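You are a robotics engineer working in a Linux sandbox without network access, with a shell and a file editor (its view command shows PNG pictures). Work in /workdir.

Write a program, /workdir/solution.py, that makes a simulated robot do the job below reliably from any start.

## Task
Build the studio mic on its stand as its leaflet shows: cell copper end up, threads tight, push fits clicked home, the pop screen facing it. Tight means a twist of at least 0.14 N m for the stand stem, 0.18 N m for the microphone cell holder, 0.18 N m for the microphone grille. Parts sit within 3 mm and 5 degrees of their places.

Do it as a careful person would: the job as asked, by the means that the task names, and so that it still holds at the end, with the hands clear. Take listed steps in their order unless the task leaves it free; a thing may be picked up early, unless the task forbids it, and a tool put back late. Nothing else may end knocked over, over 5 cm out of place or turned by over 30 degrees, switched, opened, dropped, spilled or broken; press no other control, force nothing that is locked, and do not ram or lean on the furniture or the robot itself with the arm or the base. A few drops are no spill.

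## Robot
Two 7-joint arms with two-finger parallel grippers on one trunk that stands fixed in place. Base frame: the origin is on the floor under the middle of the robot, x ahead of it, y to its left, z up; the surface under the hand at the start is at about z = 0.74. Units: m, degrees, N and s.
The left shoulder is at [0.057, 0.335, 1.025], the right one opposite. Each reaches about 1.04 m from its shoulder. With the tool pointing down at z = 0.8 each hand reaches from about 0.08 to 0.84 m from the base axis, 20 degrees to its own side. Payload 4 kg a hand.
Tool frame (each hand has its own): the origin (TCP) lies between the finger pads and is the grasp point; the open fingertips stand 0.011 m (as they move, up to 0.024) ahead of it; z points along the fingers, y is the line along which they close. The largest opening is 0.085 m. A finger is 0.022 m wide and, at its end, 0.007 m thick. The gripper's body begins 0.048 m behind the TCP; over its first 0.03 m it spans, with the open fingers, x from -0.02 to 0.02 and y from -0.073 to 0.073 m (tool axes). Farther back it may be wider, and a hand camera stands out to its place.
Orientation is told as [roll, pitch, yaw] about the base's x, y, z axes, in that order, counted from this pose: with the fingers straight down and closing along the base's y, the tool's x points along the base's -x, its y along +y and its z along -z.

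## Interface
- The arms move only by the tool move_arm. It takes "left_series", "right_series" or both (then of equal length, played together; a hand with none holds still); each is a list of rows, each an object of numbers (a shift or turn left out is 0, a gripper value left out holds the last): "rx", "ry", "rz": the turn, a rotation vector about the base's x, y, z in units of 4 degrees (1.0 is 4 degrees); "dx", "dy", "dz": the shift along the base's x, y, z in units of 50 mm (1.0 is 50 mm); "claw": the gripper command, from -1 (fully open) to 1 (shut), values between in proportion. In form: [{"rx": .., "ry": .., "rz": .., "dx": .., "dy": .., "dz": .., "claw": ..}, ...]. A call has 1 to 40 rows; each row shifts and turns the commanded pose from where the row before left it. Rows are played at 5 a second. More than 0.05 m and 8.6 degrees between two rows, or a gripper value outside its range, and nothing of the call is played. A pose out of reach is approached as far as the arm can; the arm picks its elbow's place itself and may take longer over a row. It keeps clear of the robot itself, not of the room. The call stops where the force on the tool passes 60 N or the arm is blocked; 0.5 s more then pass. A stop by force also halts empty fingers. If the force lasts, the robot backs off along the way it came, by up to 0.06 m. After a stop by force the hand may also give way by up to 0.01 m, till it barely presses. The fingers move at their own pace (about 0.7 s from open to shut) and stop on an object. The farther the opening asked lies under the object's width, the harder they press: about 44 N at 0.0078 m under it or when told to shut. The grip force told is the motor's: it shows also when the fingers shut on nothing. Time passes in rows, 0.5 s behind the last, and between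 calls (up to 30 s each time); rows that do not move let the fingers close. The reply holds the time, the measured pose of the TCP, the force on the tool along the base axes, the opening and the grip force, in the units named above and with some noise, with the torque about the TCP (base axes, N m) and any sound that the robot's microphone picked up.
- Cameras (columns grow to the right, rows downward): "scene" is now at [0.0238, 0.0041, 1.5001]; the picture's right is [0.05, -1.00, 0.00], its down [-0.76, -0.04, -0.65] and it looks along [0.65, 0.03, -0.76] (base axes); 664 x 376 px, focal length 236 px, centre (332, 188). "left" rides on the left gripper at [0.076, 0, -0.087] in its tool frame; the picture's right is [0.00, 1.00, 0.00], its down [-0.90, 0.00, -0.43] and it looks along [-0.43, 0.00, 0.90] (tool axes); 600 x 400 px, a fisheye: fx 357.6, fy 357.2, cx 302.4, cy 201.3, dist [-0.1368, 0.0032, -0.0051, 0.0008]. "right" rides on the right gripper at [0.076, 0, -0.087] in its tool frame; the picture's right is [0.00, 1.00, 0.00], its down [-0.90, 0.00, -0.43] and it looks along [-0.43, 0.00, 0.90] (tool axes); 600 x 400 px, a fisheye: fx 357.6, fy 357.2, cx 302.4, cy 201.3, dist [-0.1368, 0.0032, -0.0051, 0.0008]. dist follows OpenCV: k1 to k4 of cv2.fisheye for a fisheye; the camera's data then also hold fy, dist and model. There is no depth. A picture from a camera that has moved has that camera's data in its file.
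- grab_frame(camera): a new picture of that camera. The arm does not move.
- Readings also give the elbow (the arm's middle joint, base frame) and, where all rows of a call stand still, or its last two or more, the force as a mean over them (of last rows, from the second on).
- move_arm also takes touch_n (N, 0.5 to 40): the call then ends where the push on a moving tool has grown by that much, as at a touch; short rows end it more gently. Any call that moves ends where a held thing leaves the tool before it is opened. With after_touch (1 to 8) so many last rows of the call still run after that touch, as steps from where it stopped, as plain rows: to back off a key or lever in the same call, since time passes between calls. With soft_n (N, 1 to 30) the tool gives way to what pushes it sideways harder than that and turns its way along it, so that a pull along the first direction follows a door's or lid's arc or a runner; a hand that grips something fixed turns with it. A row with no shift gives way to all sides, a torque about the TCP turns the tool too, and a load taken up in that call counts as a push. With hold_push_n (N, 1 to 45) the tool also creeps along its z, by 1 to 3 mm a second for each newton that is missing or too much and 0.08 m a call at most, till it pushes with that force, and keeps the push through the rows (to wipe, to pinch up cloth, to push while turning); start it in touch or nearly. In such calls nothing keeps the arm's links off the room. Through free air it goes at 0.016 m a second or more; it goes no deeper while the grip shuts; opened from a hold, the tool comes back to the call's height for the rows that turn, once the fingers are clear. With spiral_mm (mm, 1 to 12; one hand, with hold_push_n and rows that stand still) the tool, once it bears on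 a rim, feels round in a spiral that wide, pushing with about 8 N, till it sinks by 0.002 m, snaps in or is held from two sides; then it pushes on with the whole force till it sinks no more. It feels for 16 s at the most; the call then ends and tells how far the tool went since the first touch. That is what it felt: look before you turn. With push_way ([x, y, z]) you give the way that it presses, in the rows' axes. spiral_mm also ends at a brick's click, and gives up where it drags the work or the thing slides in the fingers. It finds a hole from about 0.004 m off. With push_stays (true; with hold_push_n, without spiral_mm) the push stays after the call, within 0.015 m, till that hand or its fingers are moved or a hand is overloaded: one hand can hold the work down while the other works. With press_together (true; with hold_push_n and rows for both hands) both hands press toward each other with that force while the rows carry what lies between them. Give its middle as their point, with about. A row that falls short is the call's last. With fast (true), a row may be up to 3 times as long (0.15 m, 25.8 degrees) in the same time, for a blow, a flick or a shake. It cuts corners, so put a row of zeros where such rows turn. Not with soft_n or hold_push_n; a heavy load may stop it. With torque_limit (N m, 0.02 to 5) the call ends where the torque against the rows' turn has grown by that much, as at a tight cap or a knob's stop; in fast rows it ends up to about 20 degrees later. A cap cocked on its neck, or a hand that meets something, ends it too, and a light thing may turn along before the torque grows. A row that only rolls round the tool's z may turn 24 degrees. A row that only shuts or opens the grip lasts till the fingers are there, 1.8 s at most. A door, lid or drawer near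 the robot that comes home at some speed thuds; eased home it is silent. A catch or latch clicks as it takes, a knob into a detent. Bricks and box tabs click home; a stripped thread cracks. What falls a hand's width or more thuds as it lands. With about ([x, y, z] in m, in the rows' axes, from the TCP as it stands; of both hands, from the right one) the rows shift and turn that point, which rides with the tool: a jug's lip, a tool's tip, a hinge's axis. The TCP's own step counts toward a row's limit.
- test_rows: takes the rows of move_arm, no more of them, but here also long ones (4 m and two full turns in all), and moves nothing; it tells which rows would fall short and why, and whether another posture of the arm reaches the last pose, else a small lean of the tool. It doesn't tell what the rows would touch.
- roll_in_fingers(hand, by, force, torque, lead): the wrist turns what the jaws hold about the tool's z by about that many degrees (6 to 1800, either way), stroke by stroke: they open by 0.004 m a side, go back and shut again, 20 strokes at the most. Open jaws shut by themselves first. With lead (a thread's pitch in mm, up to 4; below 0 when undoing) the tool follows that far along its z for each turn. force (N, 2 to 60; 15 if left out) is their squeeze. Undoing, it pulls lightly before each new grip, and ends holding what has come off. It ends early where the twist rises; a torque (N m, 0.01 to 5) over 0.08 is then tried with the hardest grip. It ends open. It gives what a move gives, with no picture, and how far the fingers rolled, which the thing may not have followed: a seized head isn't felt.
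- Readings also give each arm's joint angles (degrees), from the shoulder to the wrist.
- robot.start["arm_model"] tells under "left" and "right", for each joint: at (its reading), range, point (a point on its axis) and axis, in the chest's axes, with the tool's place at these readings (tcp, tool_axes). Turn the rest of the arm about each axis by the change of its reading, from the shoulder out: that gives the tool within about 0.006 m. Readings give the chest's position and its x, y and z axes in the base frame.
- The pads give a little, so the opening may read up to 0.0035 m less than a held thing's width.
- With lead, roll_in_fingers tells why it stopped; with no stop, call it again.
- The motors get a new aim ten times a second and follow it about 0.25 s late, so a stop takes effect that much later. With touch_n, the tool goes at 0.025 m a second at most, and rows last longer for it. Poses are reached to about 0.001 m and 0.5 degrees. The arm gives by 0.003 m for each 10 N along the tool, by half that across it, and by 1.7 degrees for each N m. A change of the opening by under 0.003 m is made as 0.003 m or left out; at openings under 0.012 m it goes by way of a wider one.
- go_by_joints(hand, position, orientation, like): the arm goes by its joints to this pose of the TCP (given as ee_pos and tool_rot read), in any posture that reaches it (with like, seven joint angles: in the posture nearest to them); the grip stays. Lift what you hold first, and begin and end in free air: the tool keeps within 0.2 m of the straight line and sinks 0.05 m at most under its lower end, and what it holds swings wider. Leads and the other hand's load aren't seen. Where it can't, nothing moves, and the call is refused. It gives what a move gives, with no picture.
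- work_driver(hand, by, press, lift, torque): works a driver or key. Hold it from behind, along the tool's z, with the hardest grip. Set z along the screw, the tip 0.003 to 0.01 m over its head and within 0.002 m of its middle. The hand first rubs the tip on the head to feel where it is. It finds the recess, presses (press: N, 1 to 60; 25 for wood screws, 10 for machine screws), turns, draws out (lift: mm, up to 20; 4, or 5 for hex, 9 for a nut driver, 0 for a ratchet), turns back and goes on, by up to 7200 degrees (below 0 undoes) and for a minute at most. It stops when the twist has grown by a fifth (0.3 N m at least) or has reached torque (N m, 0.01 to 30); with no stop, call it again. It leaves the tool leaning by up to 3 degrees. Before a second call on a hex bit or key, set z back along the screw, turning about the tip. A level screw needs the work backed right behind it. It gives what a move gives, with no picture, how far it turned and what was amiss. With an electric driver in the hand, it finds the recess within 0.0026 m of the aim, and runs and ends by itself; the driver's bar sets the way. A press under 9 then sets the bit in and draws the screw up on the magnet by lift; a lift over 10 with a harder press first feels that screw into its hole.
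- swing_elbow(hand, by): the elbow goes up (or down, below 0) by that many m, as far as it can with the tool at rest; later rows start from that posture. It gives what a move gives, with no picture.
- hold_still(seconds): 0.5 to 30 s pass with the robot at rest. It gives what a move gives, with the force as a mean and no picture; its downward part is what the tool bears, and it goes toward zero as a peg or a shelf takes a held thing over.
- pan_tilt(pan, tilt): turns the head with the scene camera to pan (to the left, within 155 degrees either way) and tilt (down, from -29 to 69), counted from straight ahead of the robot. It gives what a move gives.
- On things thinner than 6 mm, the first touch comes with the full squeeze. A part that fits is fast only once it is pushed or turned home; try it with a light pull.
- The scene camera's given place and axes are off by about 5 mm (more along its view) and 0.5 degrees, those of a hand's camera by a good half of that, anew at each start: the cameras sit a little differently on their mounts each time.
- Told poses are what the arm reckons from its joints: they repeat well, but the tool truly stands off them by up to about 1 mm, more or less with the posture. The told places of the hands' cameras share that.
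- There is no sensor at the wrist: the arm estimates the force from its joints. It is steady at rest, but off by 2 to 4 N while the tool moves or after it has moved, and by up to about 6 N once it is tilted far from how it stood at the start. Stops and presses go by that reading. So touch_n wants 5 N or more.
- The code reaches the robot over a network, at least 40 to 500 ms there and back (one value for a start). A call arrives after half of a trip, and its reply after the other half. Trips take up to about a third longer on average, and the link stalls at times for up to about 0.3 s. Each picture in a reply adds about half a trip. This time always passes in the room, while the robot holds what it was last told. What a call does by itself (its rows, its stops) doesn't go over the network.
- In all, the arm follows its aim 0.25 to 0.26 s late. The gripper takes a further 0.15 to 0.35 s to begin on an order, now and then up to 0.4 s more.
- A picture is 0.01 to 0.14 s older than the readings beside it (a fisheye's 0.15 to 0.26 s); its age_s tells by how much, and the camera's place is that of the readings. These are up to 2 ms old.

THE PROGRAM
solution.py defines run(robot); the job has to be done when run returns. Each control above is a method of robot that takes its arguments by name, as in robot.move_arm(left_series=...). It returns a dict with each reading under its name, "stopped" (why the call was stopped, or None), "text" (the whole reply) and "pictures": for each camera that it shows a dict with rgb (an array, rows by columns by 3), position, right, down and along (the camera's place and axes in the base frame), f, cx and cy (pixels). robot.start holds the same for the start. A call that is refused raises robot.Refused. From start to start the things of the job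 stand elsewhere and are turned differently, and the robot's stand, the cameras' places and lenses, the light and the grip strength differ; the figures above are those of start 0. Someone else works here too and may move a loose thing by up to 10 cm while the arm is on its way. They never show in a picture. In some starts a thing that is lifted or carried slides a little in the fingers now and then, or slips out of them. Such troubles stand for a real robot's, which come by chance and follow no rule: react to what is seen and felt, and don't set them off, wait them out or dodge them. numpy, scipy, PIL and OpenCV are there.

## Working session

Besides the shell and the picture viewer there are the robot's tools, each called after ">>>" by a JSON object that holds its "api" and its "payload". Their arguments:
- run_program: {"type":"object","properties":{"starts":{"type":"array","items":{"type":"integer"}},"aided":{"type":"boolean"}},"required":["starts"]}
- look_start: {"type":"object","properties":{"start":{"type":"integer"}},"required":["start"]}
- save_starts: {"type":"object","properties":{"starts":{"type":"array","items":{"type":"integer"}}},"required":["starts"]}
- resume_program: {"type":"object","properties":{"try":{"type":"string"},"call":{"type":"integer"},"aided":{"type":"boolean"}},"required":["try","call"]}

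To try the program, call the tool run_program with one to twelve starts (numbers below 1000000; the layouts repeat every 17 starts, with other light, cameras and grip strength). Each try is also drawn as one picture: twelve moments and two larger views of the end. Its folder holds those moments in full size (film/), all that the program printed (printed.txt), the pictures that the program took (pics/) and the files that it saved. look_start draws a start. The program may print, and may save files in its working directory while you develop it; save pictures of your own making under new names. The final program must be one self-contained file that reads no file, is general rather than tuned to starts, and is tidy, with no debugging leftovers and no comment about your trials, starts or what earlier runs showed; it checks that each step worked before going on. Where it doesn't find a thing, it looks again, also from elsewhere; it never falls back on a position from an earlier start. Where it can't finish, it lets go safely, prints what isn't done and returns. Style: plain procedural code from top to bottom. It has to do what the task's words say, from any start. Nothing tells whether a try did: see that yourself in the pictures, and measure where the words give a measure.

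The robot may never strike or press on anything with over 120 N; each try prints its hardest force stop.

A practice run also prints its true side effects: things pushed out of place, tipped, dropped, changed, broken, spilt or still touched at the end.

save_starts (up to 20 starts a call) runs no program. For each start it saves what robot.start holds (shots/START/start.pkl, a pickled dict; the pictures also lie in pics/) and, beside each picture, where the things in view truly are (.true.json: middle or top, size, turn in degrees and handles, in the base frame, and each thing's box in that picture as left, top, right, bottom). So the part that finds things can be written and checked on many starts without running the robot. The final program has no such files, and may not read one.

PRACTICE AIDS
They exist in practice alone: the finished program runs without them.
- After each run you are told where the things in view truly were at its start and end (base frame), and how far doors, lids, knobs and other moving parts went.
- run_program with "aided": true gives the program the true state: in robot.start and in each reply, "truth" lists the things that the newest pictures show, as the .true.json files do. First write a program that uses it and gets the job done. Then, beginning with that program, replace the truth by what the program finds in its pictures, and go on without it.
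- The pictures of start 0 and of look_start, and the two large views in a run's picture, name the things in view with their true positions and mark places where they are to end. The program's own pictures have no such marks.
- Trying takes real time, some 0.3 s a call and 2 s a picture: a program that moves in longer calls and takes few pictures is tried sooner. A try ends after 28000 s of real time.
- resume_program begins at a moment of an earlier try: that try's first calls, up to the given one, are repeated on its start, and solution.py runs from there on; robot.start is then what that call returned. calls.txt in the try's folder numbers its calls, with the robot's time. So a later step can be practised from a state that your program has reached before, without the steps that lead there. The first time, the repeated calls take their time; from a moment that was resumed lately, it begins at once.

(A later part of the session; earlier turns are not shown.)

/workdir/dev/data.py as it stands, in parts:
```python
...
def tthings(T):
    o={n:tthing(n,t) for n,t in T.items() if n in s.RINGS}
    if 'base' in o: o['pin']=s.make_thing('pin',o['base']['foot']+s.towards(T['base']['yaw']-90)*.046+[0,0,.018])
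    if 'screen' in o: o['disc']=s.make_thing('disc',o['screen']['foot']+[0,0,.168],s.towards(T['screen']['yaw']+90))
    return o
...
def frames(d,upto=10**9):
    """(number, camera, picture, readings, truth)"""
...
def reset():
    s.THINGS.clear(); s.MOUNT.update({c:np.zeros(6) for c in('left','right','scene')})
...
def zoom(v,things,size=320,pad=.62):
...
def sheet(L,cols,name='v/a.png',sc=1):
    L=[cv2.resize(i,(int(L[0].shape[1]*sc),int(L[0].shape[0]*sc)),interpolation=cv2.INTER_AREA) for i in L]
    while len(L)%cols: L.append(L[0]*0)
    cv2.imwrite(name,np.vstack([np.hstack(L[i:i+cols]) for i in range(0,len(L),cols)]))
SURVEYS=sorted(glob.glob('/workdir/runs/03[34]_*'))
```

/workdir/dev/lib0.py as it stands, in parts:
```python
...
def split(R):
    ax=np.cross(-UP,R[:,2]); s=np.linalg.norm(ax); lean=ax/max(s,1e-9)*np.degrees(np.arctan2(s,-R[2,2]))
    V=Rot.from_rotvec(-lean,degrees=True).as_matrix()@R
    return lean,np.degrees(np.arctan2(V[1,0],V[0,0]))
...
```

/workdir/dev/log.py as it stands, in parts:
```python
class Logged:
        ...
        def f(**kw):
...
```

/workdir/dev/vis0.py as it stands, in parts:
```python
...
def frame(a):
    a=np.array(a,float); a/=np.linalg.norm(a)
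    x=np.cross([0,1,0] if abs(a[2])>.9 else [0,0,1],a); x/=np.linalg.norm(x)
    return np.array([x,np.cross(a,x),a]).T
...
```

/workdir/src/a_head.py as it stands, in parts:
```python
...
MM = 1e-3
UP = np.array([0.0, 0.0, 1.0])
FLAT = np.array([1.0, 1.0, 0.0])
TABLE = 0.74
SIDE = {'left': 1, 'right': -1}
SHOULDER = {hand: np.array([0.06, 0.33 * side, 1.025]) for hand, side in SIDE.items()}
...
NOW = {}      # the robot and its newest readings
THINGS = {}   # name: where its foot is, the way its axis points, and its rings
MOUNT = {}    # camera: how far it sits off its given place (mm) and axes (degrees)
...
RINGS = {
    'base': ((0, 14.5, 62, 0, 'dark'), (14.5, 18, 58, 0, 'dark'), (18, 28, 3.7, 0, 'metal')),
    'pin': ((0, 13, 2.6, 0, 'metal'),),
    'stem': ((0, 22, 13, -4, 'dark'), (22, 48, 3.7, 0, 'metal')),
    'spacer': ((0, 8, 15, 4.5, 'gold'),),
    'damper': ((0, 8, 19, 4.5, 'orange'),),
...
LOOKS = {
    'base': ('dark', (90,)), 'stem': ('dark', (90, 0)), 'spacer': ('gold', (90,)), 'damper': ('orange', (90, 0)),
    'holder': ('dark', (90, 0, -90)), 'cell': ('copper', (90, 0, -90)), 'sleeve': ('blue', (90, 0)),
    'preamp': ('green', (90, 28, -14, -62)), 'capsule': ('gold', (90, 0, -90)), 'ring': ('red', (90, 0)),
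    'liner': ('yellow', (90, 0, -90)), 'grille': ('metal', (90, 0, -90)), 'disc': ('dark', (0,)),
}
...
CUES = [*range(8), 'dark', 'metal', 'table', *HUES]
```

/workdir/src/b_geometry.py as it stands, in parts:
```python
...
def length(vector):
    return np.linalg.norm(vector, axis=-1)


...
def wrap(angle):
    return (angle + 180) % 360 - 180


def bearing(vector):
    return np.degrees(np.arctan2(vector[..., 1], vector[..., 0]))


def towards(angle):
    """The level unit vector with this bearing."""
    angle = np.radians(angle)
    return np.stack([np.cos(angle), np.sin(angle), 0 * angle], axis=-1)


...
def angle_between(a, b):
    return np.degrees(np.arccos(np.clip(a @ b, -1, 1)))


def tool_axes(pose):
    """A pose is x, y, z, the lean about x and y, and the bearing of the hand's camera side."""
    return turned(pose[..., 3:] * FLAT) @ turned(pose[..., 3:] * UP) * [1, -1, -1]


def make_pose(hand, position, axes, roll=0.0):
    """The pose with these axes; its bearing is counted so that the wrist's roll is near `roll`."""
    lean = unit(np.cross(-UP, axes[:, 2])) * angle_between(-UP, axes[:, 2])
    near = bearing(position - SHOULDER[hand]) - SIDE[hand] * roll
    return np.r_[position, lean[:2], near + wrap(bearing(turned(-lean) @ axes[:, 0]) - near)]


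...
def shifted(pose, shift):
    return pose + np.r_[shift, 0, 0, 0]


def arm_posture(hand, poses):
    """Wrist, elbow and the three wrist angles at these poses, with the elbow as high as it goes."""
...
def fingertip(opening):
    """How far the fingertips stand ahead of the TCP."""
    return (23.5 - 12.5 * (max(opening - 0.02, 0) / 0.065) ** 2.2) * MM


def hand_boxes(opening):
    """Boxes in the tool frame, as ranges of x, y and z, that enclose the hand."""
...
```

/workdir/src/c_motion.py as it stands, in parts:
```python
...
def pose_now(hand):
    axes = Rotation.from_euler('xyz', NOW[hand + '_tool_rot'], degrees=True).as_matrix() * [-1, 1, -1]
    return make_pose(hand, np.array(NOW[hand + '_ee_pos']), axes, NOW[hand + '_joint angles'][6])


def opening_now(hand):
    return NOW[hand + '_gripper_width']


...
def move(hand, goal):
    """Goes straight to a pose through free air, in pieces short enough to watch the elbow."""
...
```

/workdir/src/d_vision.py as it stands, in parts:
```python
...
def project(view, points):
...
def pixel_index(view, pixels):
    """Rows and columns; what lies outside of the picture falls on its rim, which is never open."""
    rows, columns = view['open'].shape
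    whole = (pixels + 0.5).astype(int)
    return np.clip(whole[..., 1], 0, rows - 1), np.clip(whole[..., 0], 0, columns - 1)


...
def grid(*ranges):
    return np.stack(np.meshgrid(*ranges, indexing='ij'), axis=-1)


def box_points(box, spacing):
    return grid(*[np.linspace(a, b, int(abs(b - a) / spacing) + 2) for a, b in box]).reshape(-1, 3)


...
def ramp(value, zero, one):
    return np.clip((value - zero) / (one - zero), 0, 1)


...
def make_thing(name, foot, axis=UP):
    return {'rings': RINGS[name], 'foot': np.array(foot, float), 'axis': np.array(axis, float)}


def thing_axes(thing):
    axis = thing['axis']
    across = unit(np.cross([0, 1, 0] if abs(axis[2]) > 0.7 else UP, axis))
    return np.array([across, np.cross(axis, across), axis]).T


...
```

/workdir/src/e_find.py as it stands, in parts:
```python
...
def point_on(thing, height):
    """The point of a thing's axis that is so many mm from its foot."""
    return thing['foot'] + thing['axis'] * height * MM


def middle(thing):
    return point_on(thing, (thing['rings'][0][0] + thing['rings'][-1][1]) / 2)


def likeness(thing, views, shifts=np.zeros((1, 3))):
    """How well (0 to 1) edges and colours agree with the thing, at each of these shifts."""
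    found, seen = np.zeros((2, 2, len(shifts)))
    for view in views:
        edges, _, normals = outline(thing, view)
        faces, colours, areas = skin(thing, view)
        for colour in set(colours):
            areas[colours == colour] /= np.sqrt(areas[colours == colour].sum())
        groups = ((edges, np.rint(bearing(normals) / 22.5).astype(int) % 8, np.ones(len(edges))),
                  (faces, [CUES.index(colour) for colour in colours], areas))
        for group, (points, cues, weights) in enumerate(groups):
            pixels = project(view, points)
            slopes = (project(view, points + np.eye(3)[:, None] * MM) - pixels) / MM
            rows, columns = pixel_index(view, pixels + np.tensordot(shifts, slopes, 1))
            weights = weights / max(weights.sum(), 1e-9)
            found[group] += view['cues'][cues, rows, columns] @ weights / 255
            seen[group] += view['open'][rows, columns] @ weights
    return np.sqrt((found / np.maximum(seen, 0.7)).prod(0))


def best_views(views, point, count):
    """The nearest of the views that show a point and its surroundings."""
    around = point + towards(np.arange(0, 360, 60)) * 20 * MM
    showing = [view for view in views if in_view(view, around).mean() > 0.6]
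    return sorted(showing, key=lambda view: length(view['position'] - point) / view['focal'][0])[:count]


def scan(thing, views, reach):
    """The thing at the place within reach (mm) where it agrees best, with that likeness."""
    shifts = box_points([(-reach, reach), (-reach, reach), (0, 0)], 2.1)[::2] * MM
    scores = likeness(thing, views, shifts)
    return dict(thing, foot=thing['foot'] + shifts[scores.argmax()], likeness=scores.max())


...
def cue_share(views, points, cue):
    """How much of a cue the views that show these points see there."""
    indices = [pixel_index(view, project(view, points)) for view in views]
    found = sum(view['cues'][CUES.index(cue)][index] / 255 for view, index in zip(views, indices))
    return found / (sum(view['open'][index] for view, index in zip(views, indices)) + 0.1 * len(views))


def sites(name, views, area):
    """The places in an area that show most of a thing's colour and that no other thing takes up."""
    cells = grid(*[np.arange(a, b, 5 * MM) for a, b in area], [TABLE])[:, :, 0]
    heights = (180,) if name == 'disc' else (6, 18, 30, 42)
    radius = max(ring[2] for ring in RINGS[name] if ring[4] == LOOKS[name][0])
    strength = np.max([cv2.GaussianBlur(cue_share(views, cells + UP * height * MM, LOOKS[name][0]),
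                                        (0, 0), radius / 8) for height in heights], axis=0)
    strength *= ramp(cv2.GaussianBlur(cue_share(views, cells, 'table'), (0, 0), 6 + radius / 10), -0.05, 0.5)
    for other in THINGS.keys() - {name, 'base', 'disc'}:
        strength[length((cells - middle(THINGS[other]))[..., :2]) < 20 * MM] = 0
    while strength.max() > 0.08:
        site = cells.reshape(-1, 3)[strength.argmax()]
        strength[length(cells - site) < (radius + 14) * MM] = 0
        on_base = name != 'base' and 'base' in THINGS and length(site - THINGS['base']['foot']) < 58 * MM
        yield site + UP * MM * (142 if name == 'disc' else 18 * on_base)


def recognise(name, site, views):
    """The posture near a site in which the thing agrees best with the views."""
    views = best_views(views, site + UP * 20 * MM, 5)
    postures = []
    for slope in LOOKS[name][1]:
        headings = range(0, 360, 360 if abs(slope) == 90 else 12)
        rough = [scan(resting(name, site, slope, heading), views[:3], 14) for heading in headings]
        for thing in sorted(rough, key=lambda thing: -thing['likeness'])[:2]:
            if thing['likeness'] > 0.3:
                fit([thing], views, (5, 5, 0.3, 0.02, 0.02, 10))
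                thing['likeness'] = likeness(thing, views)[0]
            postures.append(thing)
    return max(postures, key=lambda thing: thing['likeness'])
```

View /workdir/v/a.png

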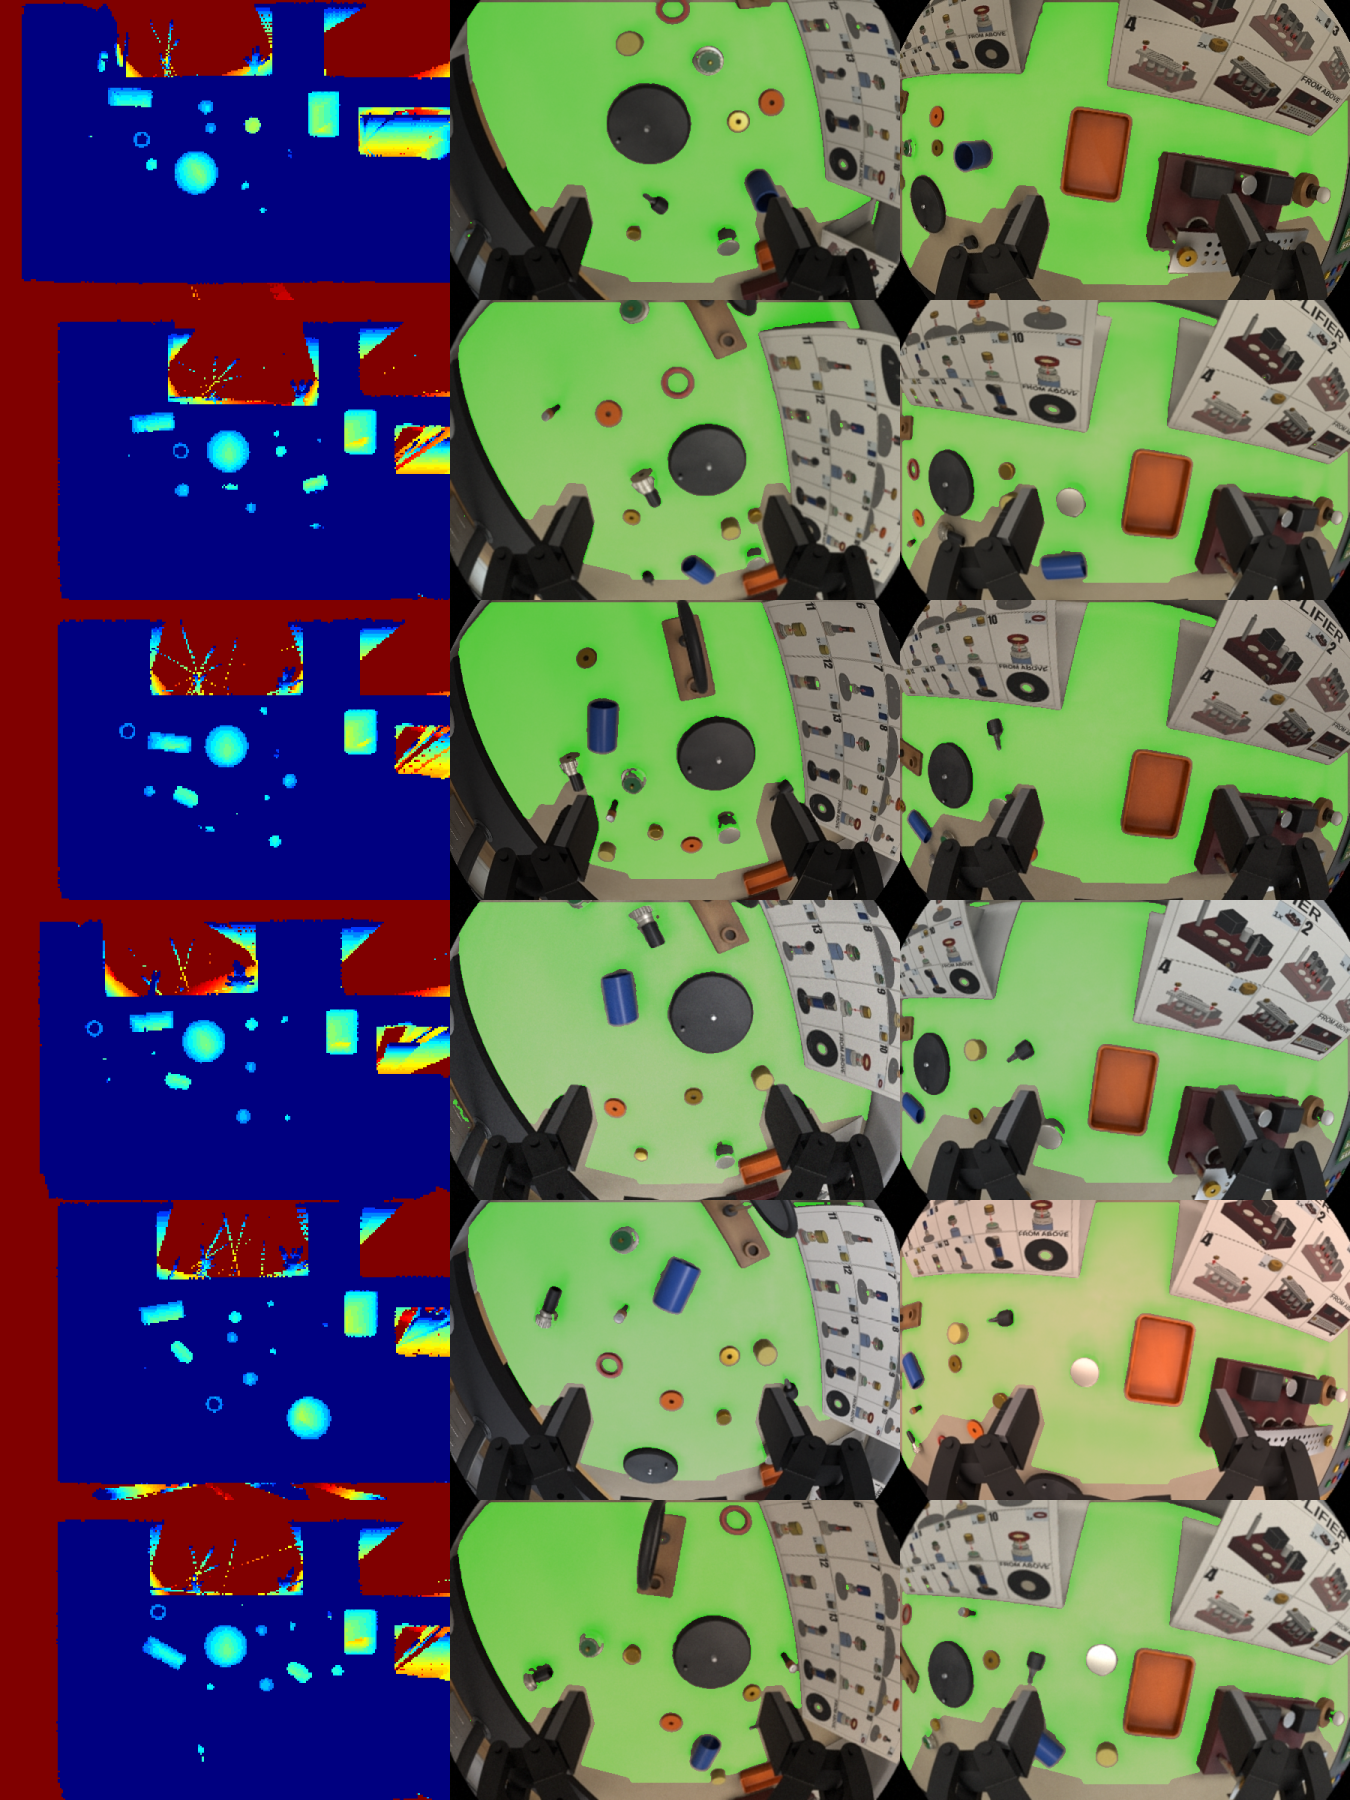

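```bash
cd /workdir; python - <<'EOF'
s=open('/workdir/src/e_find.py').read()
a=s.index('def sites('); b=s.index('def recognise(')
s=s[:a]+'''def sites(name, views, near=None):
    """The places that show most of a thing's colour and that nothing else takes up."""
    area = WORK_AREA if near is None else [(value - 0.15, value + 0.15) for value in near[:2]]
    cells = grid(*[np.arange(a, b, 5 * MM) for a, b in area], [TABLE])[:, :, 0]
    heights = (180,) if name == 'disc' else (6, 18, 30, 42)
    radius = max(ring[2] for ring in RINGS[name] if ring[4] == LOOKS[name][0])
    strength = np.max([cv2.GaussianBlur(cue_share(views, cells + UP * height * MM, LOOKS[name][0]),
                                        (0, 0), radius / 8) for height in heights], axis=0)
    if name == 'base':
        strength *= ramp(cv2.GaussianBlur(cue_share(views, cells, 'table'), (0, 0), 12), -0.05, 0.5)
    else:
        strength[ROOM['bulky'][map_index(cells)]] = 0
    for other in THINGS.keys() - {name, 'base', 'disc', 'screen' if name == 'disc' else None}:
        strength[length((cells - middle(THINGS[other]))[..., :2]) < 0.8 * extent(THINGS[other])] = 0
    while strength.max() > 0.08:
        site = cells.reshape(-1, 3)[strength.argmax()]
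        strength[length(cells - site) < (radius + 14) * MM] = 0
        on_base = name != 'base' and 'base' in THINGS and length(site - THINGS['base']['foot']) < 58 * MM
        yield site + UP * MM * (142 if name == 'disc' else 18 * on_base)


'''+s[b:]
s=s.replace('''def likeness(''','''def extent(thing):
    """About how far the thing reaches out from its middle along the table."""
    half = (thing['rings'][-1][1] - thing['rings'][0][0]) / 2 * length(thing['axis'][:2])
    return np.hypot(half, max(ring[2] for ring in thing['rings'])) * MM


def likeness(''',1)
s+='''

def find(name, views, near=None):
    """Looks for a thing in these views and notes its place; tells whether it is there."""
    best = {'likeness': 0}
    for site in itertools.islice(sites(name, views, near), 8):
        best = max(best, recognise(name, site, views), key=lambda thing: thing['likeness'])
        if best['likeness'] > 0.72:
            break
    if best['likeness'] > SURE:
        THINGS[name] = best
    return best['likeness'] > SURE


def find_pin(views):
    """The base's pin for the pop screen, which is somewhere on a circle round the stud."""
    centre = point_on(THINGS['base'], PARTS['screen']['seat'])
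    views = best_views(views, centre, 5)
    pins = [scan(make_thing('pin', centre + towards(angle) * PIN_CIRCLE), views, 2) for angle in range(0, 360, 4)]
    pin = max(pins, key=lambda thing: thing['likeness'])
    fit([pin], views, STANDING, (3, 2, 1.5))
    return pin


# ---------------------------------------------------------------- the map of what is in the way

def map_index(points):
    index = np.rint((points[..., :2] - MAP_CORNER) / MAP_CELL).astype(int)
    return np.clip(index[..., 0], 0, MAP_SHAPE[0] - 1), np.clip(index[..., 1], 0, MAP_SHAPE[1] - 1)


def map_cells():
    return grid(*[corner + np.arange(count) * MAP_CELL for corner, count in zip(MAP_CORNER, MAP_SHAPE)], [TABLE])[:, :, 0]


def round_brush(radius):
    return cv2.getStructuringElement(cv2.MORPH_ELLIPSE, (2 * round(radius / MAP_CELL) + 1,) * 2)


def map_room(views):
    """Maps how high things may stand: all space is taken but that through which a camera sees bare table."""
    bare = []
    for view in views:
        table = cv2.medianBlur(view['cues'][CUES.index('table')], 5) // 128
        _, patches, sizes, _ = cv2.connectedComponentsWithStats(table)
        bare.append((table > 0) & (sizes[patches, cv2.CC_STAT_AREA] > 1500))
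    cells = map_cells()[::2, ::2]
    heights, taken = np.zeros(cells.shape[:2], np.float32), np.ones(cells.shape[:2], bool)
    for height in np.arange(0, 0.3, 0.01):
        points = cells[taken] + UP * height
        taken[taken] = ~np.any([mask[pixel_index(view, project(view, points))] for view, mask in zip(views, bare)], 0)
        heights[taken] = height + 0.01
    heights[taken] = 1
    # The leaflets lean back, which cannot be seen against the table.
    rows = np.arange(len(cells))[:, None]
    last_bare = np.maximum.accumulate(np.where(heights == 0, rows, -1))
    paper = (cv2.blur(cue_share(views, cells, 'metal'), (9, 15)) > 0.25) & (last_bare >= 0)
    heights[paper] = np.minimum(heights, np.minimum((rows - last_bare) * 2 * MAP_CELL * 2.6, 0.28))[paper]
    heights = cv2.dilate(heights.repeat(2, 0).repeat(2, 1), np.ones((2, 2)), anchor=(0, 0))
    ROOM.update(heights=heights, bulky=cv2.dilate(cv2.erode(heights, round_brush(0.033)), round_brush(0.04)) > 0)


def unmap(thing):
    """Takes a part off the room's map, since it will not stay where it is."""
    around = length((map_cells() - middle(thing))[..., :2]) < extent(thing) + 10 * MM
    ROOM['heights'][around & ((thing is THINGS['base']) | ~ROOM['bulky'])] = 0
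    ROOM['bulky'][around & (thing is THINGS['base'])] = False


def solid_points(thing, spacing):
    blocks = []
    for low, high, radius, _, _ in thing['rings']:
        block = box_points([(-radius, radius), (-radius, radius), (low, high)], spacing)
        block[:, :2] *= radius / np.maximum(length(block[:, :2]), radius)[:, None]
        blocks.append(block)
    return thing['foot'] + np.vstack(blocks) @ thing_axes(thing).T * MM


def height_maps(without=()):
    """For each of MARGINS, the heights that a hand has to stay above."""
    heights = ROOM['heights'].copy()
    for name in THINGS.keys() - set(without):
        points = solid_points(THINGS[name], 2)
        np.maximum.at(heights, map_index(points), points[:, 2] - TABLE)
    grown = [cv2.dilate(heights, round_brush(margin)) for margin in MARGINS]
    return [TABLE + heights + margin * (heights > 0.02) for heights, margin in zip(grown, MARGINS)]
'''
s=s.replace("fit([thing], views, (5, 5, 0.3, 0.02, 0.02, 10))","fit([thing], views, STANDING)")
open('/workdir/src/e_find.py','w').write(s)
s=open('/workdir/src/a_head.py').read()
s=s.replace("'cell': ('copper',","'cell': ('dark',")
s+='''SURE = 0.55                                # likeness from which a thing counts as seen
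STANDING = (5, 5, 0.3, 0.02, 0.02, 10)     # play of a thing on the table, in mm and degrees

# In the leaflet's order. seat: its foot above the table when home; hold: the fingertips above
# its foot; proud: how far above the seat it may stop when set on; feel: the opening at which
# the fingertips bear on its top; twist: N m for a thread.
PARTS = {
    'stem': dict(seat=18, hold=4, proud=7, feel=0, twist=0.25),
    'spacer': dict(seat=40, hold=2, proud=4, feel=16),
    'damper': dict(seat=48, hold=2, proud=4, feel=16),
    'holder': dict(seat=56, hold=3, proud=7, feel=13, twist=0.3),
    'cell': dict(seat=81, hold=38, proud=10, feel=0),
    'sleeve': dict(seat=74, hold=40, proud=3.7, feel=32, clicks=True),
    'preamp': dict(seat=134.5, hold=13, proud=3.5, feel=16, clicks=True),
    'capsule': dict(seat=165, hold=8, proud=3.5, feel=0, clicks=True),
    'ring': dict(seat=146, hold=1.5, proud=2, feel=37),
    'liner': dict(seat=164, hold=16, proud=4, feel=0),
    'grille': dict(seat=154, hold=12, proud=5.5, feel=13, twist=0.28),
    'screen': dict(seat=18, hold=159.5, proud=9, clicks=True),
}
PIN_CIRCLE = 46 * MM
DISC_HEIGHT = 168

WORK_AREA = ((0.24, 0.92), (-0.45, 0.5))
MAP_CORNER, MAP_CELL, MAP_SHAPE = np.array([0.26, -0.62]), 2.5 * MM, (300, 500)
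MARGINS = (15 * MM, 7.5 * MM, 2.5 * MM)
PARK = {'left': np.array([0.33, 0.31, 1.08, 0, 0, -40]), 'right': np.array([0.33, -0.44, 1.08, 0, 0, 20])}
ROOM = {}     # heights and bulky things, on the map's cells
HELD = {}     # the hand, the name, and the thing in the tool frame
'''
open('/workdir/src/a_head.py','w').write(s)
EOF
cat > src/f_plan.py <<'EOF'


# ---------------------------------------------------------------- planning

def other_hand(hand):
    return 'left' if hand == 'right' else 'right'


def hand_points(opening, held=None):
    """Points that fill the hand and what it holds, in the tool frame."""
    spacings = [7] * 4 + [12] * 5 + [20, 14, 20, 28]
    blocks = [box_points(box, spacing * MM) for box, spacing in zip(hand_boxes(opening), spacings)]
    return np.vstack(blocks + ([solid_points(held, 7)] if held else []))


def strain(hand, poses):
    """How near the arm is to its limits at these poses: 0 is at ease, and 1 is out of reach."""
    wrist, elbow, (twist, bend, roll) = arm_posture(hand, poses)
    span, parked = length(wrist - SHOULDER[hand]), PARK[other_hand(hand)][:2]
    outside = np.array([0, SIDE[hand], 0])
    walled = [ROOM['heights'][map_index(joint + outside * room)] > 0.5 for joint, room in ((elbow, 0.09), (wrist, 0.075))]
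    return np.max([ramp(span, 0.68, 0.729), ramp(span, 0.36, 0.29), ramp(bend, 45, 22), ramp(bend, 105, 114),
                   ramp(abs(twist), 110, 160), ramp(abs(roll), 110, 165), ramp(wrist[:, 0], 0.27, 0.19),
                   ramp(length(wrist[:, :2] - parked), 0.3, 0.22), ramp(length(poses[:, :2] - parked), 0.26, 0.2),
                   *walled], axis=0)


def along(way):
    """Closely spaced poses on the straight lines between these."""
    return np.vstack([np.linspace(a, b, 2 + int(length(b[:3] - a[:3]) / 0.012 + length(b[3:] - a[3:]) / 6))
                      for a, b in zip(way, way[1:])])


def is_clear(poses, body, heights):
    points = poses[:, None, :3] + body @ tool_axes(poses).transpose(0, 2, 1)
    return (points[..., 2] >= heights[map_index(points)]).all()


def detours(start, goal):
    """Ways from one pose to another, shortest first."""
    chance = np.random.default_rng(0)
    ways = [np.array([start, goal])]
    for _ in range(300):
        way = np.array([start, start, goal, goal])
        way[1:3, :2] += chance.choice([0, 0, 0.3], (2, 1)) * [[1], [-1]] * (goal - start)[:2]
        way[1:3, :2] += chance.choice([0, 1], (2, 1)) * chance.normal([-0.03, 0], 0.08, (2, 2))
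        way[1:3, 2] = np.maximum(way[1:3, 2], chance.uniform(0.85, 1.06))
        way[1:3, 3:5] *= chance.choice([0, 1], (2, 1))
        way[1:3, 5] = start[5] + np.sort(chance.choice([0, 1], 2)) * (goal - start)[5]
        ways.append(way)
    return sorted(ways, key=lambda way: length(np.diff(way, axis=0) * [1, 1, 1, 1e-3, 1e-3, 3e-4]).sum() + 0.01 * len(way))


def find_way(hand, start, goal, body):
    ways = detours(start, goal)
    for heights in height_maps():
        if is_clear(np.array([start, goal]), body, heights - MM):
            for way in ways:
                poses = along(way)[2:-1]
                if not len(poses) or strain(hand, poses).max() < 1 and is_clear(poses, body, heights - MM):
                    return way[1:]
    raise RuntimeError(f'the {hand} hand has no free way')


def travel(hand, goal):
    """Takes a hand to a pose round whatever is in the way, once the other hand is parked."""
    other = other_hand(hand)
    if goal is not PARK[hand] and length((pose_now(other) - PARK[other])[:3]) > 0.02:
        travel(other, PARK[other])
    body = hand_points(opening_now(hand), HELD['thing'] if HELD.get('hand') == hand else None)
    for pose in find_way(hand, pose_now(hand), goal, body):
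        if length((pose - pose_now(hand)) * [1, 1, 1, MM, MM, MM]) > 1.5 * MM:
            move(hand, pose)


def easiest(options, without, held=None, suits=None):
    """The best of these options for bringing a hand down to a pose, with the pose to start from; or None.

    Each option has a hand, a pose, an opening and a cost, to which strain and lack of room add.
    """
    reachable = []
    for hand in SIDE:
        own = [option for option in options if option['hand'] == hand]
        poses = np.array([option['pose'] for option in own]).reshape(-1, 6)
        for option, effort in zip(own, strain(hand, poses) if own else ()):
            if effort < 1:
                reachable.append(dict(option, cost=option['cost'] + 2 * effort ** 2 + NOW['chance'].uniform(0, NOW['whim'])))
    maps, best, bodies = height_maps(without), None, {}
    for option in sorted(reachable, key=lambda option: option['cost']):
        hand, pose, opening = option['hand'], option['pose'], option['opening']
        if best and option['cost'] >= best['cost']:
            break
        if opening not in bodies:
            bodies[opening] = hand_points(opening, held)
        back = -tool_axes(pose)[:, 2]
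        for (tight, heights), way in itertools.product(enumerate(maps), (UP, back / back[2])):
            above = shifted(pose, way * option.get('rise', 0.08))
            cost, poses = option['cost'] + 0.7 * tight ** 2, along([pose, above])
            if ((not best or cost < best['cost']) and is_clear(poses[:1], bodies[opening], heights)
                    and strain(hand, poses).max() < 1 and is_clear(poses, bodies[opening], heights)
                    and (not suits or suits(option))):
                best = dict(option, cost=cost, above=above)
    return best


def grips(name, thing, slants):
    """Options for gripping a part across its axis; slant is the axis's angle from the tool's toward the camera."""
    options = []
    axis, floor = thing['axis'], solid_points(thing, 4)[:, 2].min()
    for slant, cost in slants.items():
        cosine, sine = towards(slant)[:2]
        corner = 8 * abs(cosine) + 11 * abs(sine)
        height = (19.5 if name == 'base' else PARTS[name]['hold']) + corner
        if abs(slant) >= 40:
            height = min(height, 0.65 * thing['rings'][-1][1])
        width = 2 * MM * max(ring[2] for ring in thing['rings'] if ring[1] > height - corner)
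        for roll in range(0, 360, 10):
            y = thing_axes(thing) @ towards(roll)
            axes = np.array([cosine * np.cross(axis, y) + sine * axis, y, sine * np.cross(axis, y) - cosine * axis]).T
            if axes[2, 2] > -0.49 or abs(y[2]) > 0.55:
                continue
            position = point_on(thing, height) - axes[:, 2] * (fingertip(width) - 8 * MM)
            for spare, hand in itertools.product((18 * MM, 8 * MM), SIDE):
                lowest = position[2] - abs(axes[2]) @ [11 * MM, (width + spare) / 2 + 8 * MM, fingertip(width)]
                lift = max(0, floor + 1.4 * MM - lowest)
                if lift < 9 * MM:
                    options.append(dict(hand=hand, pose=make_pose(hand, position + UP * lift, axes), width=width,
                                        opening=width + spare, cost=cost + 4 * abs(y[2]) + (spare < 10 * MM)))
    for option in options:
        hand, pose = option['hand'], option['pose']
        away = pose[:3] - SHOULDER[hand]
        option['cost'] += 3 * length(away) + abs(pose[5] - bearing(away)) / 300
    return options


def placed(thing, pose):
    """A thing that is given in the tool frame, in the base frame."""
    axes = tool_axes(pose)
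    return dict(thing, foot=pose[:3] + axes @ thing['foot'], axis=axes @ thing['axis'])


def in_tool(thing, pose):
    axes = tool_axes(pose)
    return dict(thing, foot=(thing['foot'] - pose[:3]) @ axes, axis=thing['axis'] @ axes)


def set_downs(hand, held, width, standing, near):
    """Options for setting a held part on a free spot that both hands reach, standing or lying."""
    slant = np.degrees(np.arctan2(held['axis'][0], -held['axis'][2]))
    lean = slant if standing else slant - 90 * np.sign(slant)
    free = (height_maps()[-1] <= TABLE + MM) & ~ROOM['kept']
    room = cv2.distanceTransform(free.astype(np.uint8), cv2.DIST_L2, 5) * MAP_CELL
    spots = box_points([(0.3, 0.62), (-0.22, 0.16), (TABLE, TABLE)], 0.025)
    spots = spots[(room[map_index(spots)] > 0.04) & np.all([length(spots - at) < 0.72 for at in SHOULDER.values()], 0)]
    body, options = hand_points(width, held), []
    for heading in range(0, 360, 15):
        pose = np.r_[0, 0, 0, towards(heading - 90)[:2] * lean, heading]
        axes = tool_axes(pose)
        offset = -middle(placed(held, pose)) * FLAT + UP * (0.1 * MM - (body @ axes[2]).min())
        for spot in spots:
            facing = bearing(spot + offset - SHOULDER[hand])
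            cost = 4 * length(spot - near) + 2.5 * ramp(room[map_index(spot)], 0.075, 0.04) + 2 * ramp(spot[1], 0.06, 0.16)
            options.append(dict(hand=hand, pose=np.r_[spot + offset, pose[3:5], facing + wrap(heading - facing)],
                                opening=width + 22 * MM, cost=cost + abs(wrap(heading - pose_now(hand)[5])) / 200))
    return options
EOF
cat > dev/t4.py <<'EOF'
from data import *
import time,itertools
for d in (SURVEYS if len(sys.argv)<2 else SURVEYS[int(sys.argv[1])::2]):
    reset(); F=list(frames(d)); t=time.time(); V=[view(f) for f in F if f[1]!='scene']; T=tthings(F[-1][4]); o=[d[-2:]]
    for n in 'base damper ring preamp sleeve liner disc holder stem cell spacer capsule grille'.split():
        ok=s.find(n,V)
        if not ok: o.append(n+' MISSING'); continue
        b=s.THINGS[n]
        if n in('base','liner','grille'): s.fit([t for k,t in s.THINGS.items() if k not in('disc','screen')],V,s.STANDING,(10,6,4,3,2,1.5),True)
        if n=='base': s.map_room(V)
        if n=='disc':
            s.fit([b],V,(5,5,3,.5,.5,10)); s.THINGS['screen']=s.make_thing('screen',b['foot']-[0,0,.168]); o.append('z%.4f a%.1f'%(b['foot'][2],90-abs(90-s.angle_between(b['axis'],T[n]['axis']))))
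        else: s.unmap(b)
        e=s.length(s.middle(b)-s.middle(T[n]))*1e3
        o.append('%s %.0f'%(n[:3],b['likeness']*100)+(' ERR%.0f'%e if e>3 else '')+(' POST' if abs(b['axis'][2]-T[n]['axis'][2])>.1 else ''))
    p=s.find_pin(V); v=p['foot']-s.THINGS['base']['foot']; o.append('pin %.2f %.1f %.1f'%(p['likeness'],s.wrap(s.bearing(v)-s.bearing(T['pin']['foot']-T['base']['foot'])),s.length(v[:2])*1e3))
    pickle.dump((s.THINGS,s.MOUNT,s.ROOM,p),open('/tmp/w%s.pkl'%d[-2:],'wb'))
    print(*o,'%.0fs'%(time.time()-t),flush=True)
EOF
export OMP_NUM_THREADS=1 OPENBLAS_NUM_THREADS=1; python dev/t4.py 0 & python dev/t4.py 1; wait
```

```text
34 bas 77 dam 92 rin 82 pre 66 sle 65 lin 91 disc MISSING holder MISSING stem MISSING cell MISSING spa 83 cap 80 gri 83 pin 0.57 -0.3 45.8 23s
35 bas 82 dam 91 rin 82 pre 71 sle 85 lin 92 disc MISSING holder MISSING stem MISSING cell MISSING spa 83 cap 70 gri 55 ERR505 POST pin 0.57 -0.1 46.2 24s
36 bas 75 dam 88 rin 82 pre 68 sle 79 lin 86 disc MISSING holder MISSING stem MISSING cell MISSING spa 88 cap 74 grille MISSING pin 0.58 0.4 45.6 21s
37 bas 82 dam 92 rin 79 pre 57 sle 88 lin 94 disc MISSING holder MISSING stem MISSING cell MISSING spa 87 cap 74 grille MISSING pin 0.59 0.1 46.3 20s
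38 bas 73 dam 90 rin 83 pre 71 sle 83 lin 92 disc MISSING holder MISSING stem MISSING cell MISSING spa 85 cap 77 grille MISSING pin 0.59 -0.2 46.1 21s
39 bas 75 dam 83 rin 87 pre 68 sle 82 lin 92 disc MISSING holder MISSING stem MISSING cell MISSING spa 86 cap 74 grille MISSING pin 0.65 -0.1 46.0 21s
41 bas 69 dam 92 rin 82 pre 74 sle 84 lin 92 disc MISSING holder MISSING stem MISSING cell MISSING spa 83 cap 81 gri 63 ERR522 POST pin 0.61 0.1 46.3 19s
40 bas 72 dam 92 rin 82 pre 67 sle 84 lin 91 disc MISSING holder MISSING stem MISSING cell MISSING spa 80 cap 77 gri 56 ERR457 pin 0.59 -0.2 46.1 20s
45 bas 76 dam 91 rin 84 pre 69 sle 86 lin 90 disc MISSING holder MISSING stem MISSING cell MISSING spa 86 cap 74 gri 61 ERR550 POST pin 0.62 -0.5 46.0 19s
42 bas 65 dam 89 rin 83 pre 66 sle 84 lin 89 disc MISSING holder MISSING stem MISSING cell MISSING spa 81 cap 76 gri 59 ERR454 POST pin 0.64 0.1 46.1 19s
48 bas 79 dam 91 rin 84 pre 69 sle 86 lin 91 disc MISSING holder MISSING stem MISSING cell MISSING spa 86 cap 79 grille MISSING pin 0.62 0.2 46.2 20s
49 bas 69 dam 91 rin 82 pre 65 sle 83 lin 91 disc MISSING holder MISSING stem MISSING cell MISSING spa 83 cap 71 gri 58 ERR564 POST pin 0.62 0.3 45.6 23s
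```

```bash
cd /workdir; cat > dev/t5.py <<'EOF'
from data import *
L=[]
for d in SURVEYS[::3]:
    reset(); F=list(frames(d)); a,b,c,p=pickle.load(open('/tmp/w%s.pkl'%d[-2:],'rb')); s.THINGS.update(a); s.MOUNT.update(b); s.ROOM.update(c)
    V=[view(f) for f in F if f[1]!='scene']
    im=cv2.applyColorMap((np.sqrt(np.minimum(c['heights'],.3)/.3)*255).astype(np.uint8),cv2.COLORMAP_JET); i2=np.dstack([c['bulky']*150]*3).astype(np.uint8)
    import itertools
    for n,col in (('stem',(0,0,255)),('grille',(0,255,0)),('disc',(255,255,0))):
        for q in itertools.islice(s.sites(n,V),8): cv2.circle(i2,tuple(int(x) for x in s.map_index(q)[::-1]),3,col,-1)
    L+=[im[::-1,::-1],i2[::-1,::-1]]
sheet(L,4,sc=.9)
EOF
python dev/t5.py
```

```text
(no output)
```

View /workdir/v/a.png

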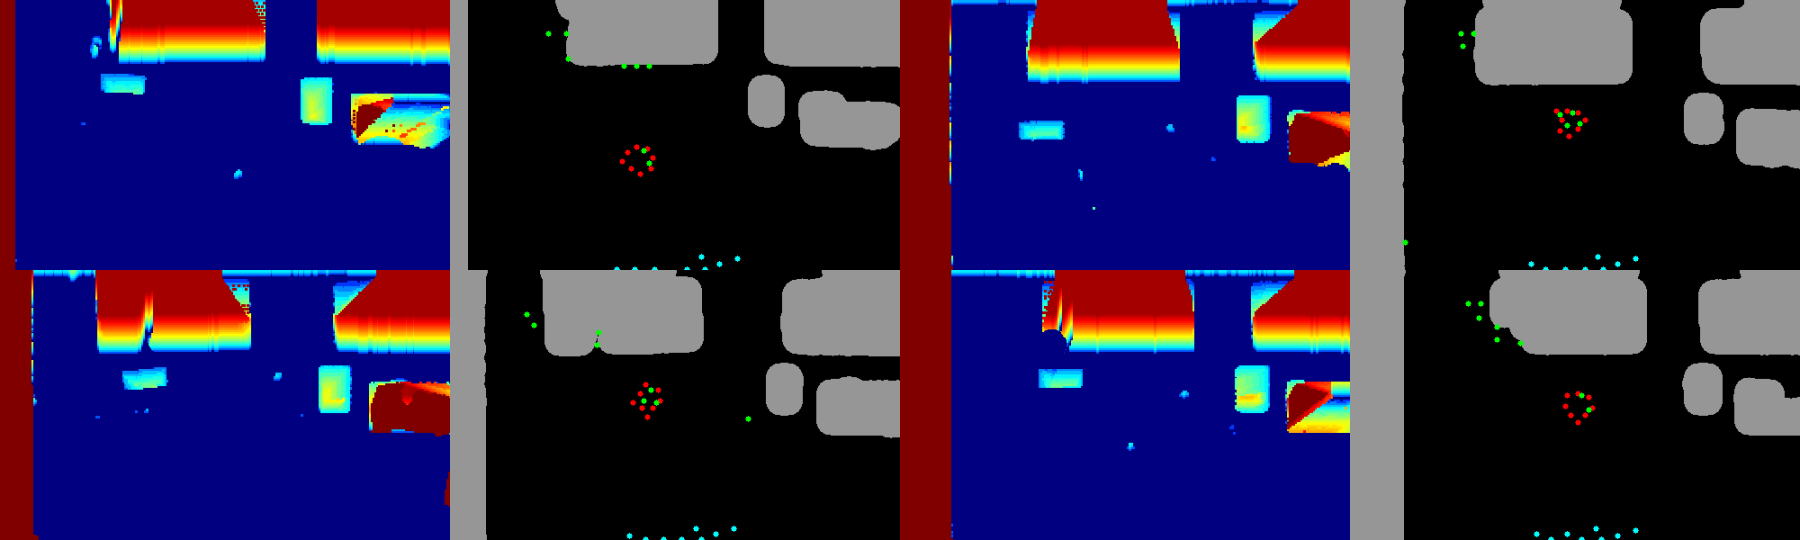

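```bash
cd /workdir; python - <<'EOF'
s=open('/workdir/src/e_find.py').read()
a=s.index('def sites('); b=s.index('def recognise(')
s=s[:a]+'''def sites(name, views, near=None):
    """The places that show most of a thing's colour, with table round them and no other thing on them."""
    area = WORK_AREA if near is None else [(value - 0.15, value + 0.15) for value in near[:2]]
    cells = grid(*[np.arange(a, b, 5 * MM) for a, b in area], [TABLE])[:, :, 0]
    colour = LOOKS[name][0]
    radius = max(ring[2] for ring in RINGS[name] if ring[4] == colour)
    strength = np.max([cv2.GaussianBlur(cue_share(views, cells + UP * height * MM, colour), (0, 0),
                                        1 if name == 'disc' else radius / 9) for height in (6, 18, 30, 42)], axis=0)
    strength *= ramp(cv2.GaussianBlur(cue_share(views, cells, 'table'), (0, 0), 6 + radius / 10), -0.05, 0.7)
    if name == 'disc':
        strength *= cue_share(views, cells + UP * 180 * MM, colour)
    if name != 'base':
        strength[ROOM['bulky'][map_index(cells)]] = 0
        strength[length(cells - THINGS['base']['foot']) < 68 * MM] *= 0.15 if colour in ('dark', 'metal') else 3
    for other in THINGS.keys() - {name, 'base', 'disc', 'screen' if name == 'disc' else None}:
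        strength[length((cells - middle(THINGS[other]))[..., :2]) < 0.8 * extent(THINGS[other])] = 0
    while strength.max() > 0.08:
        site = cells.reshape(-1, 3)[strength.argmax()]
        strength[length(cells - site) < (radius + 14) * MM] = 0
        on_base = name != 'base' and length(site - THINGS['base']['foot']) < 58 * MM
        yield site + UP * MM * (142 if name == 'disc' else 18 * on_base)


'''+s[b:]
s=s.replace('''        taken[taken] = ~np.any([mask[pixel_index(view, project(view, points))] for view, mask in zip(views, bare)], 0)
''','''        taken[taken] = sum(mask[pixel_index(view, project(view, points))] for view, mask in zip(views, bare)) < 2
''')
s=s.replace('''                thing['likeness'] = likeness(thing, views)[0]
''','''                sunk = name not in ('base', 'disc') and ROOM['bulky'][map_index(solid_points(thing, 4))].mean() > 0.15
                thing['likeness'] = 0 if sunk else likeness(thing, views)[0]
''')
open('/workdir/src/e_find.py','w').write(s)
EOF
export OMP_NUM_THREADS=1 OPENBLAS_NUM_THREADS=1; python dev/t4.py 0 & python dev/t4.py 1; wait; python dev/t5.py
```

```text
34 bas 77 dam 92 rin 87 pre 66 sle 65 lin 91 z0.9216 a5.0 dis 72 ERR4 hol 70 ste 81 cel 60 spa 83 cap 80 gri 83 pin 0.58 -0.3 45.8 17s
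35 bas 82 dam 91 rin 82 pre 71 sle 85 lin 92 z0.9194 a7.6 dis 63 ERR4 hol 68 ste 75 cel 56 spa 83 cap 70 gri 77 pin 0.56 -0.2 46.1 20s
36 bas 75 dam 88 rin 82 pre 68 sle 79 lin 86 z0.9215 a4.4 dis 71 ERR3 hol 73 ste 82 cell MISSING spa 89 cap 74 gri 80 pin 0.58 0.4 45.6 14s
37 bas 82 dam 92 rin 79 pre 57 sle 88 lin 94 z0.9218 a2.8 dis 75 ERR4 hol 72 ste 83 cel 56 spa 87 cap 73 gri 82 pin 0.59 0.1 46.3 14s
38 bas 73 dam 90 rin 83 pre 71 sle 83 lin 92 z0.9223 a0.4 dis 78 ERR3 hol 76 ste 78 cell MISSING spa 84 cap 77 gri 78 pin 0.59 -0.3 46.1 14s
39 bas 75 dam 83 rin 87 pre 68 sle 82 lin 92 z0.9219 a5.6 dis 59 hol 73 ste 79 cell MISSING spa 86 cap 74 gri 82 pin 0.64 -0.2 46.1 14s
40 bas 72 dam 92 rin 82 pre 67 sle 84 lin 91 z0.9200 a75.3 dis 72 ERR730 hol 74 ste 81 cel 58 spa 79 cap 78 gri 82 pin 0.60 -0.3 46.1 15s
41 bas 69 dam 92 rin 82 pre 74 sle 83 lin 92 z0.9221 a1.8 dis 67 ERR3 hol 74 ste 79 cell MISSING spa 83 cap 81 gri 80 pin 0.61 0.1 46.4 12s
45 bas 76 dam 91 rin 84 pre 69 sle 86 lin 90 z0.9216 a3.5 dis 70 hol 76 ste 79 cell MISSING spa 86 cap 73 gri 81 pin 0.61 -0.5 46.0 14s
42 bas 65 dam 89 rin 83 pre 66 sle 84 lin 89 z0.9219 a2.4 dis 70 hol 72 ste 78 cell MISSING spa 81 cap 76 gri 82 pin 0.64 0.1 46.0 16s
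49 bas 69 dam 91 rin 83 pre 65 sle 85 lin 91 z0.9217 a2.7 dis 73 hol 74 ste 83 cel 72 spa 83 cap 71 gri 81 pin 0.62 0.3 45.5 14s
48 bas 79 dam 91 rin 84 pre 69 sle 84 lin 91 z0.9223 a1.2 dis 70 hol 71 ste 79 cell MISSING spa 86 cap 79 gri 84 pin 0.62 0.2 46.1 17s
```

View /workdir/v/a.png

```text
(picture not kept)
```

```bash
cd /workdir; cat > dev/t6.py <<'EOF'
from data import *
L=[]
d=SURVEYS[5]
reset(); F=list(frames(d)); a,b,c,p=pickle.load(open('/tmp/w%s.pkl'%d[-2:],'rb')); s.THINGS.update(a); s.MOUNT.update(b); s.ROOM.update(c)
V=[view(f) for f in F if f[1]!='scene']; T=tthings(F[-1][4])
for v in s.best_views(V,T['disc']['foot'],6): L.append(zoom(v,[T['disc'],T['screen']],pad=.55))
while len(L)%6: L.append(L[0]*0)
for n in('cell','preamp','base'):
    t=T[n]; s.fit([t],V,s.STANDING)
    for v in s.best_views(V,t['foot'],4): L.append(zoom(v,[t]))
sheet(L,6)
EOF
python dev/t6.py
```

```text
(no output)
```

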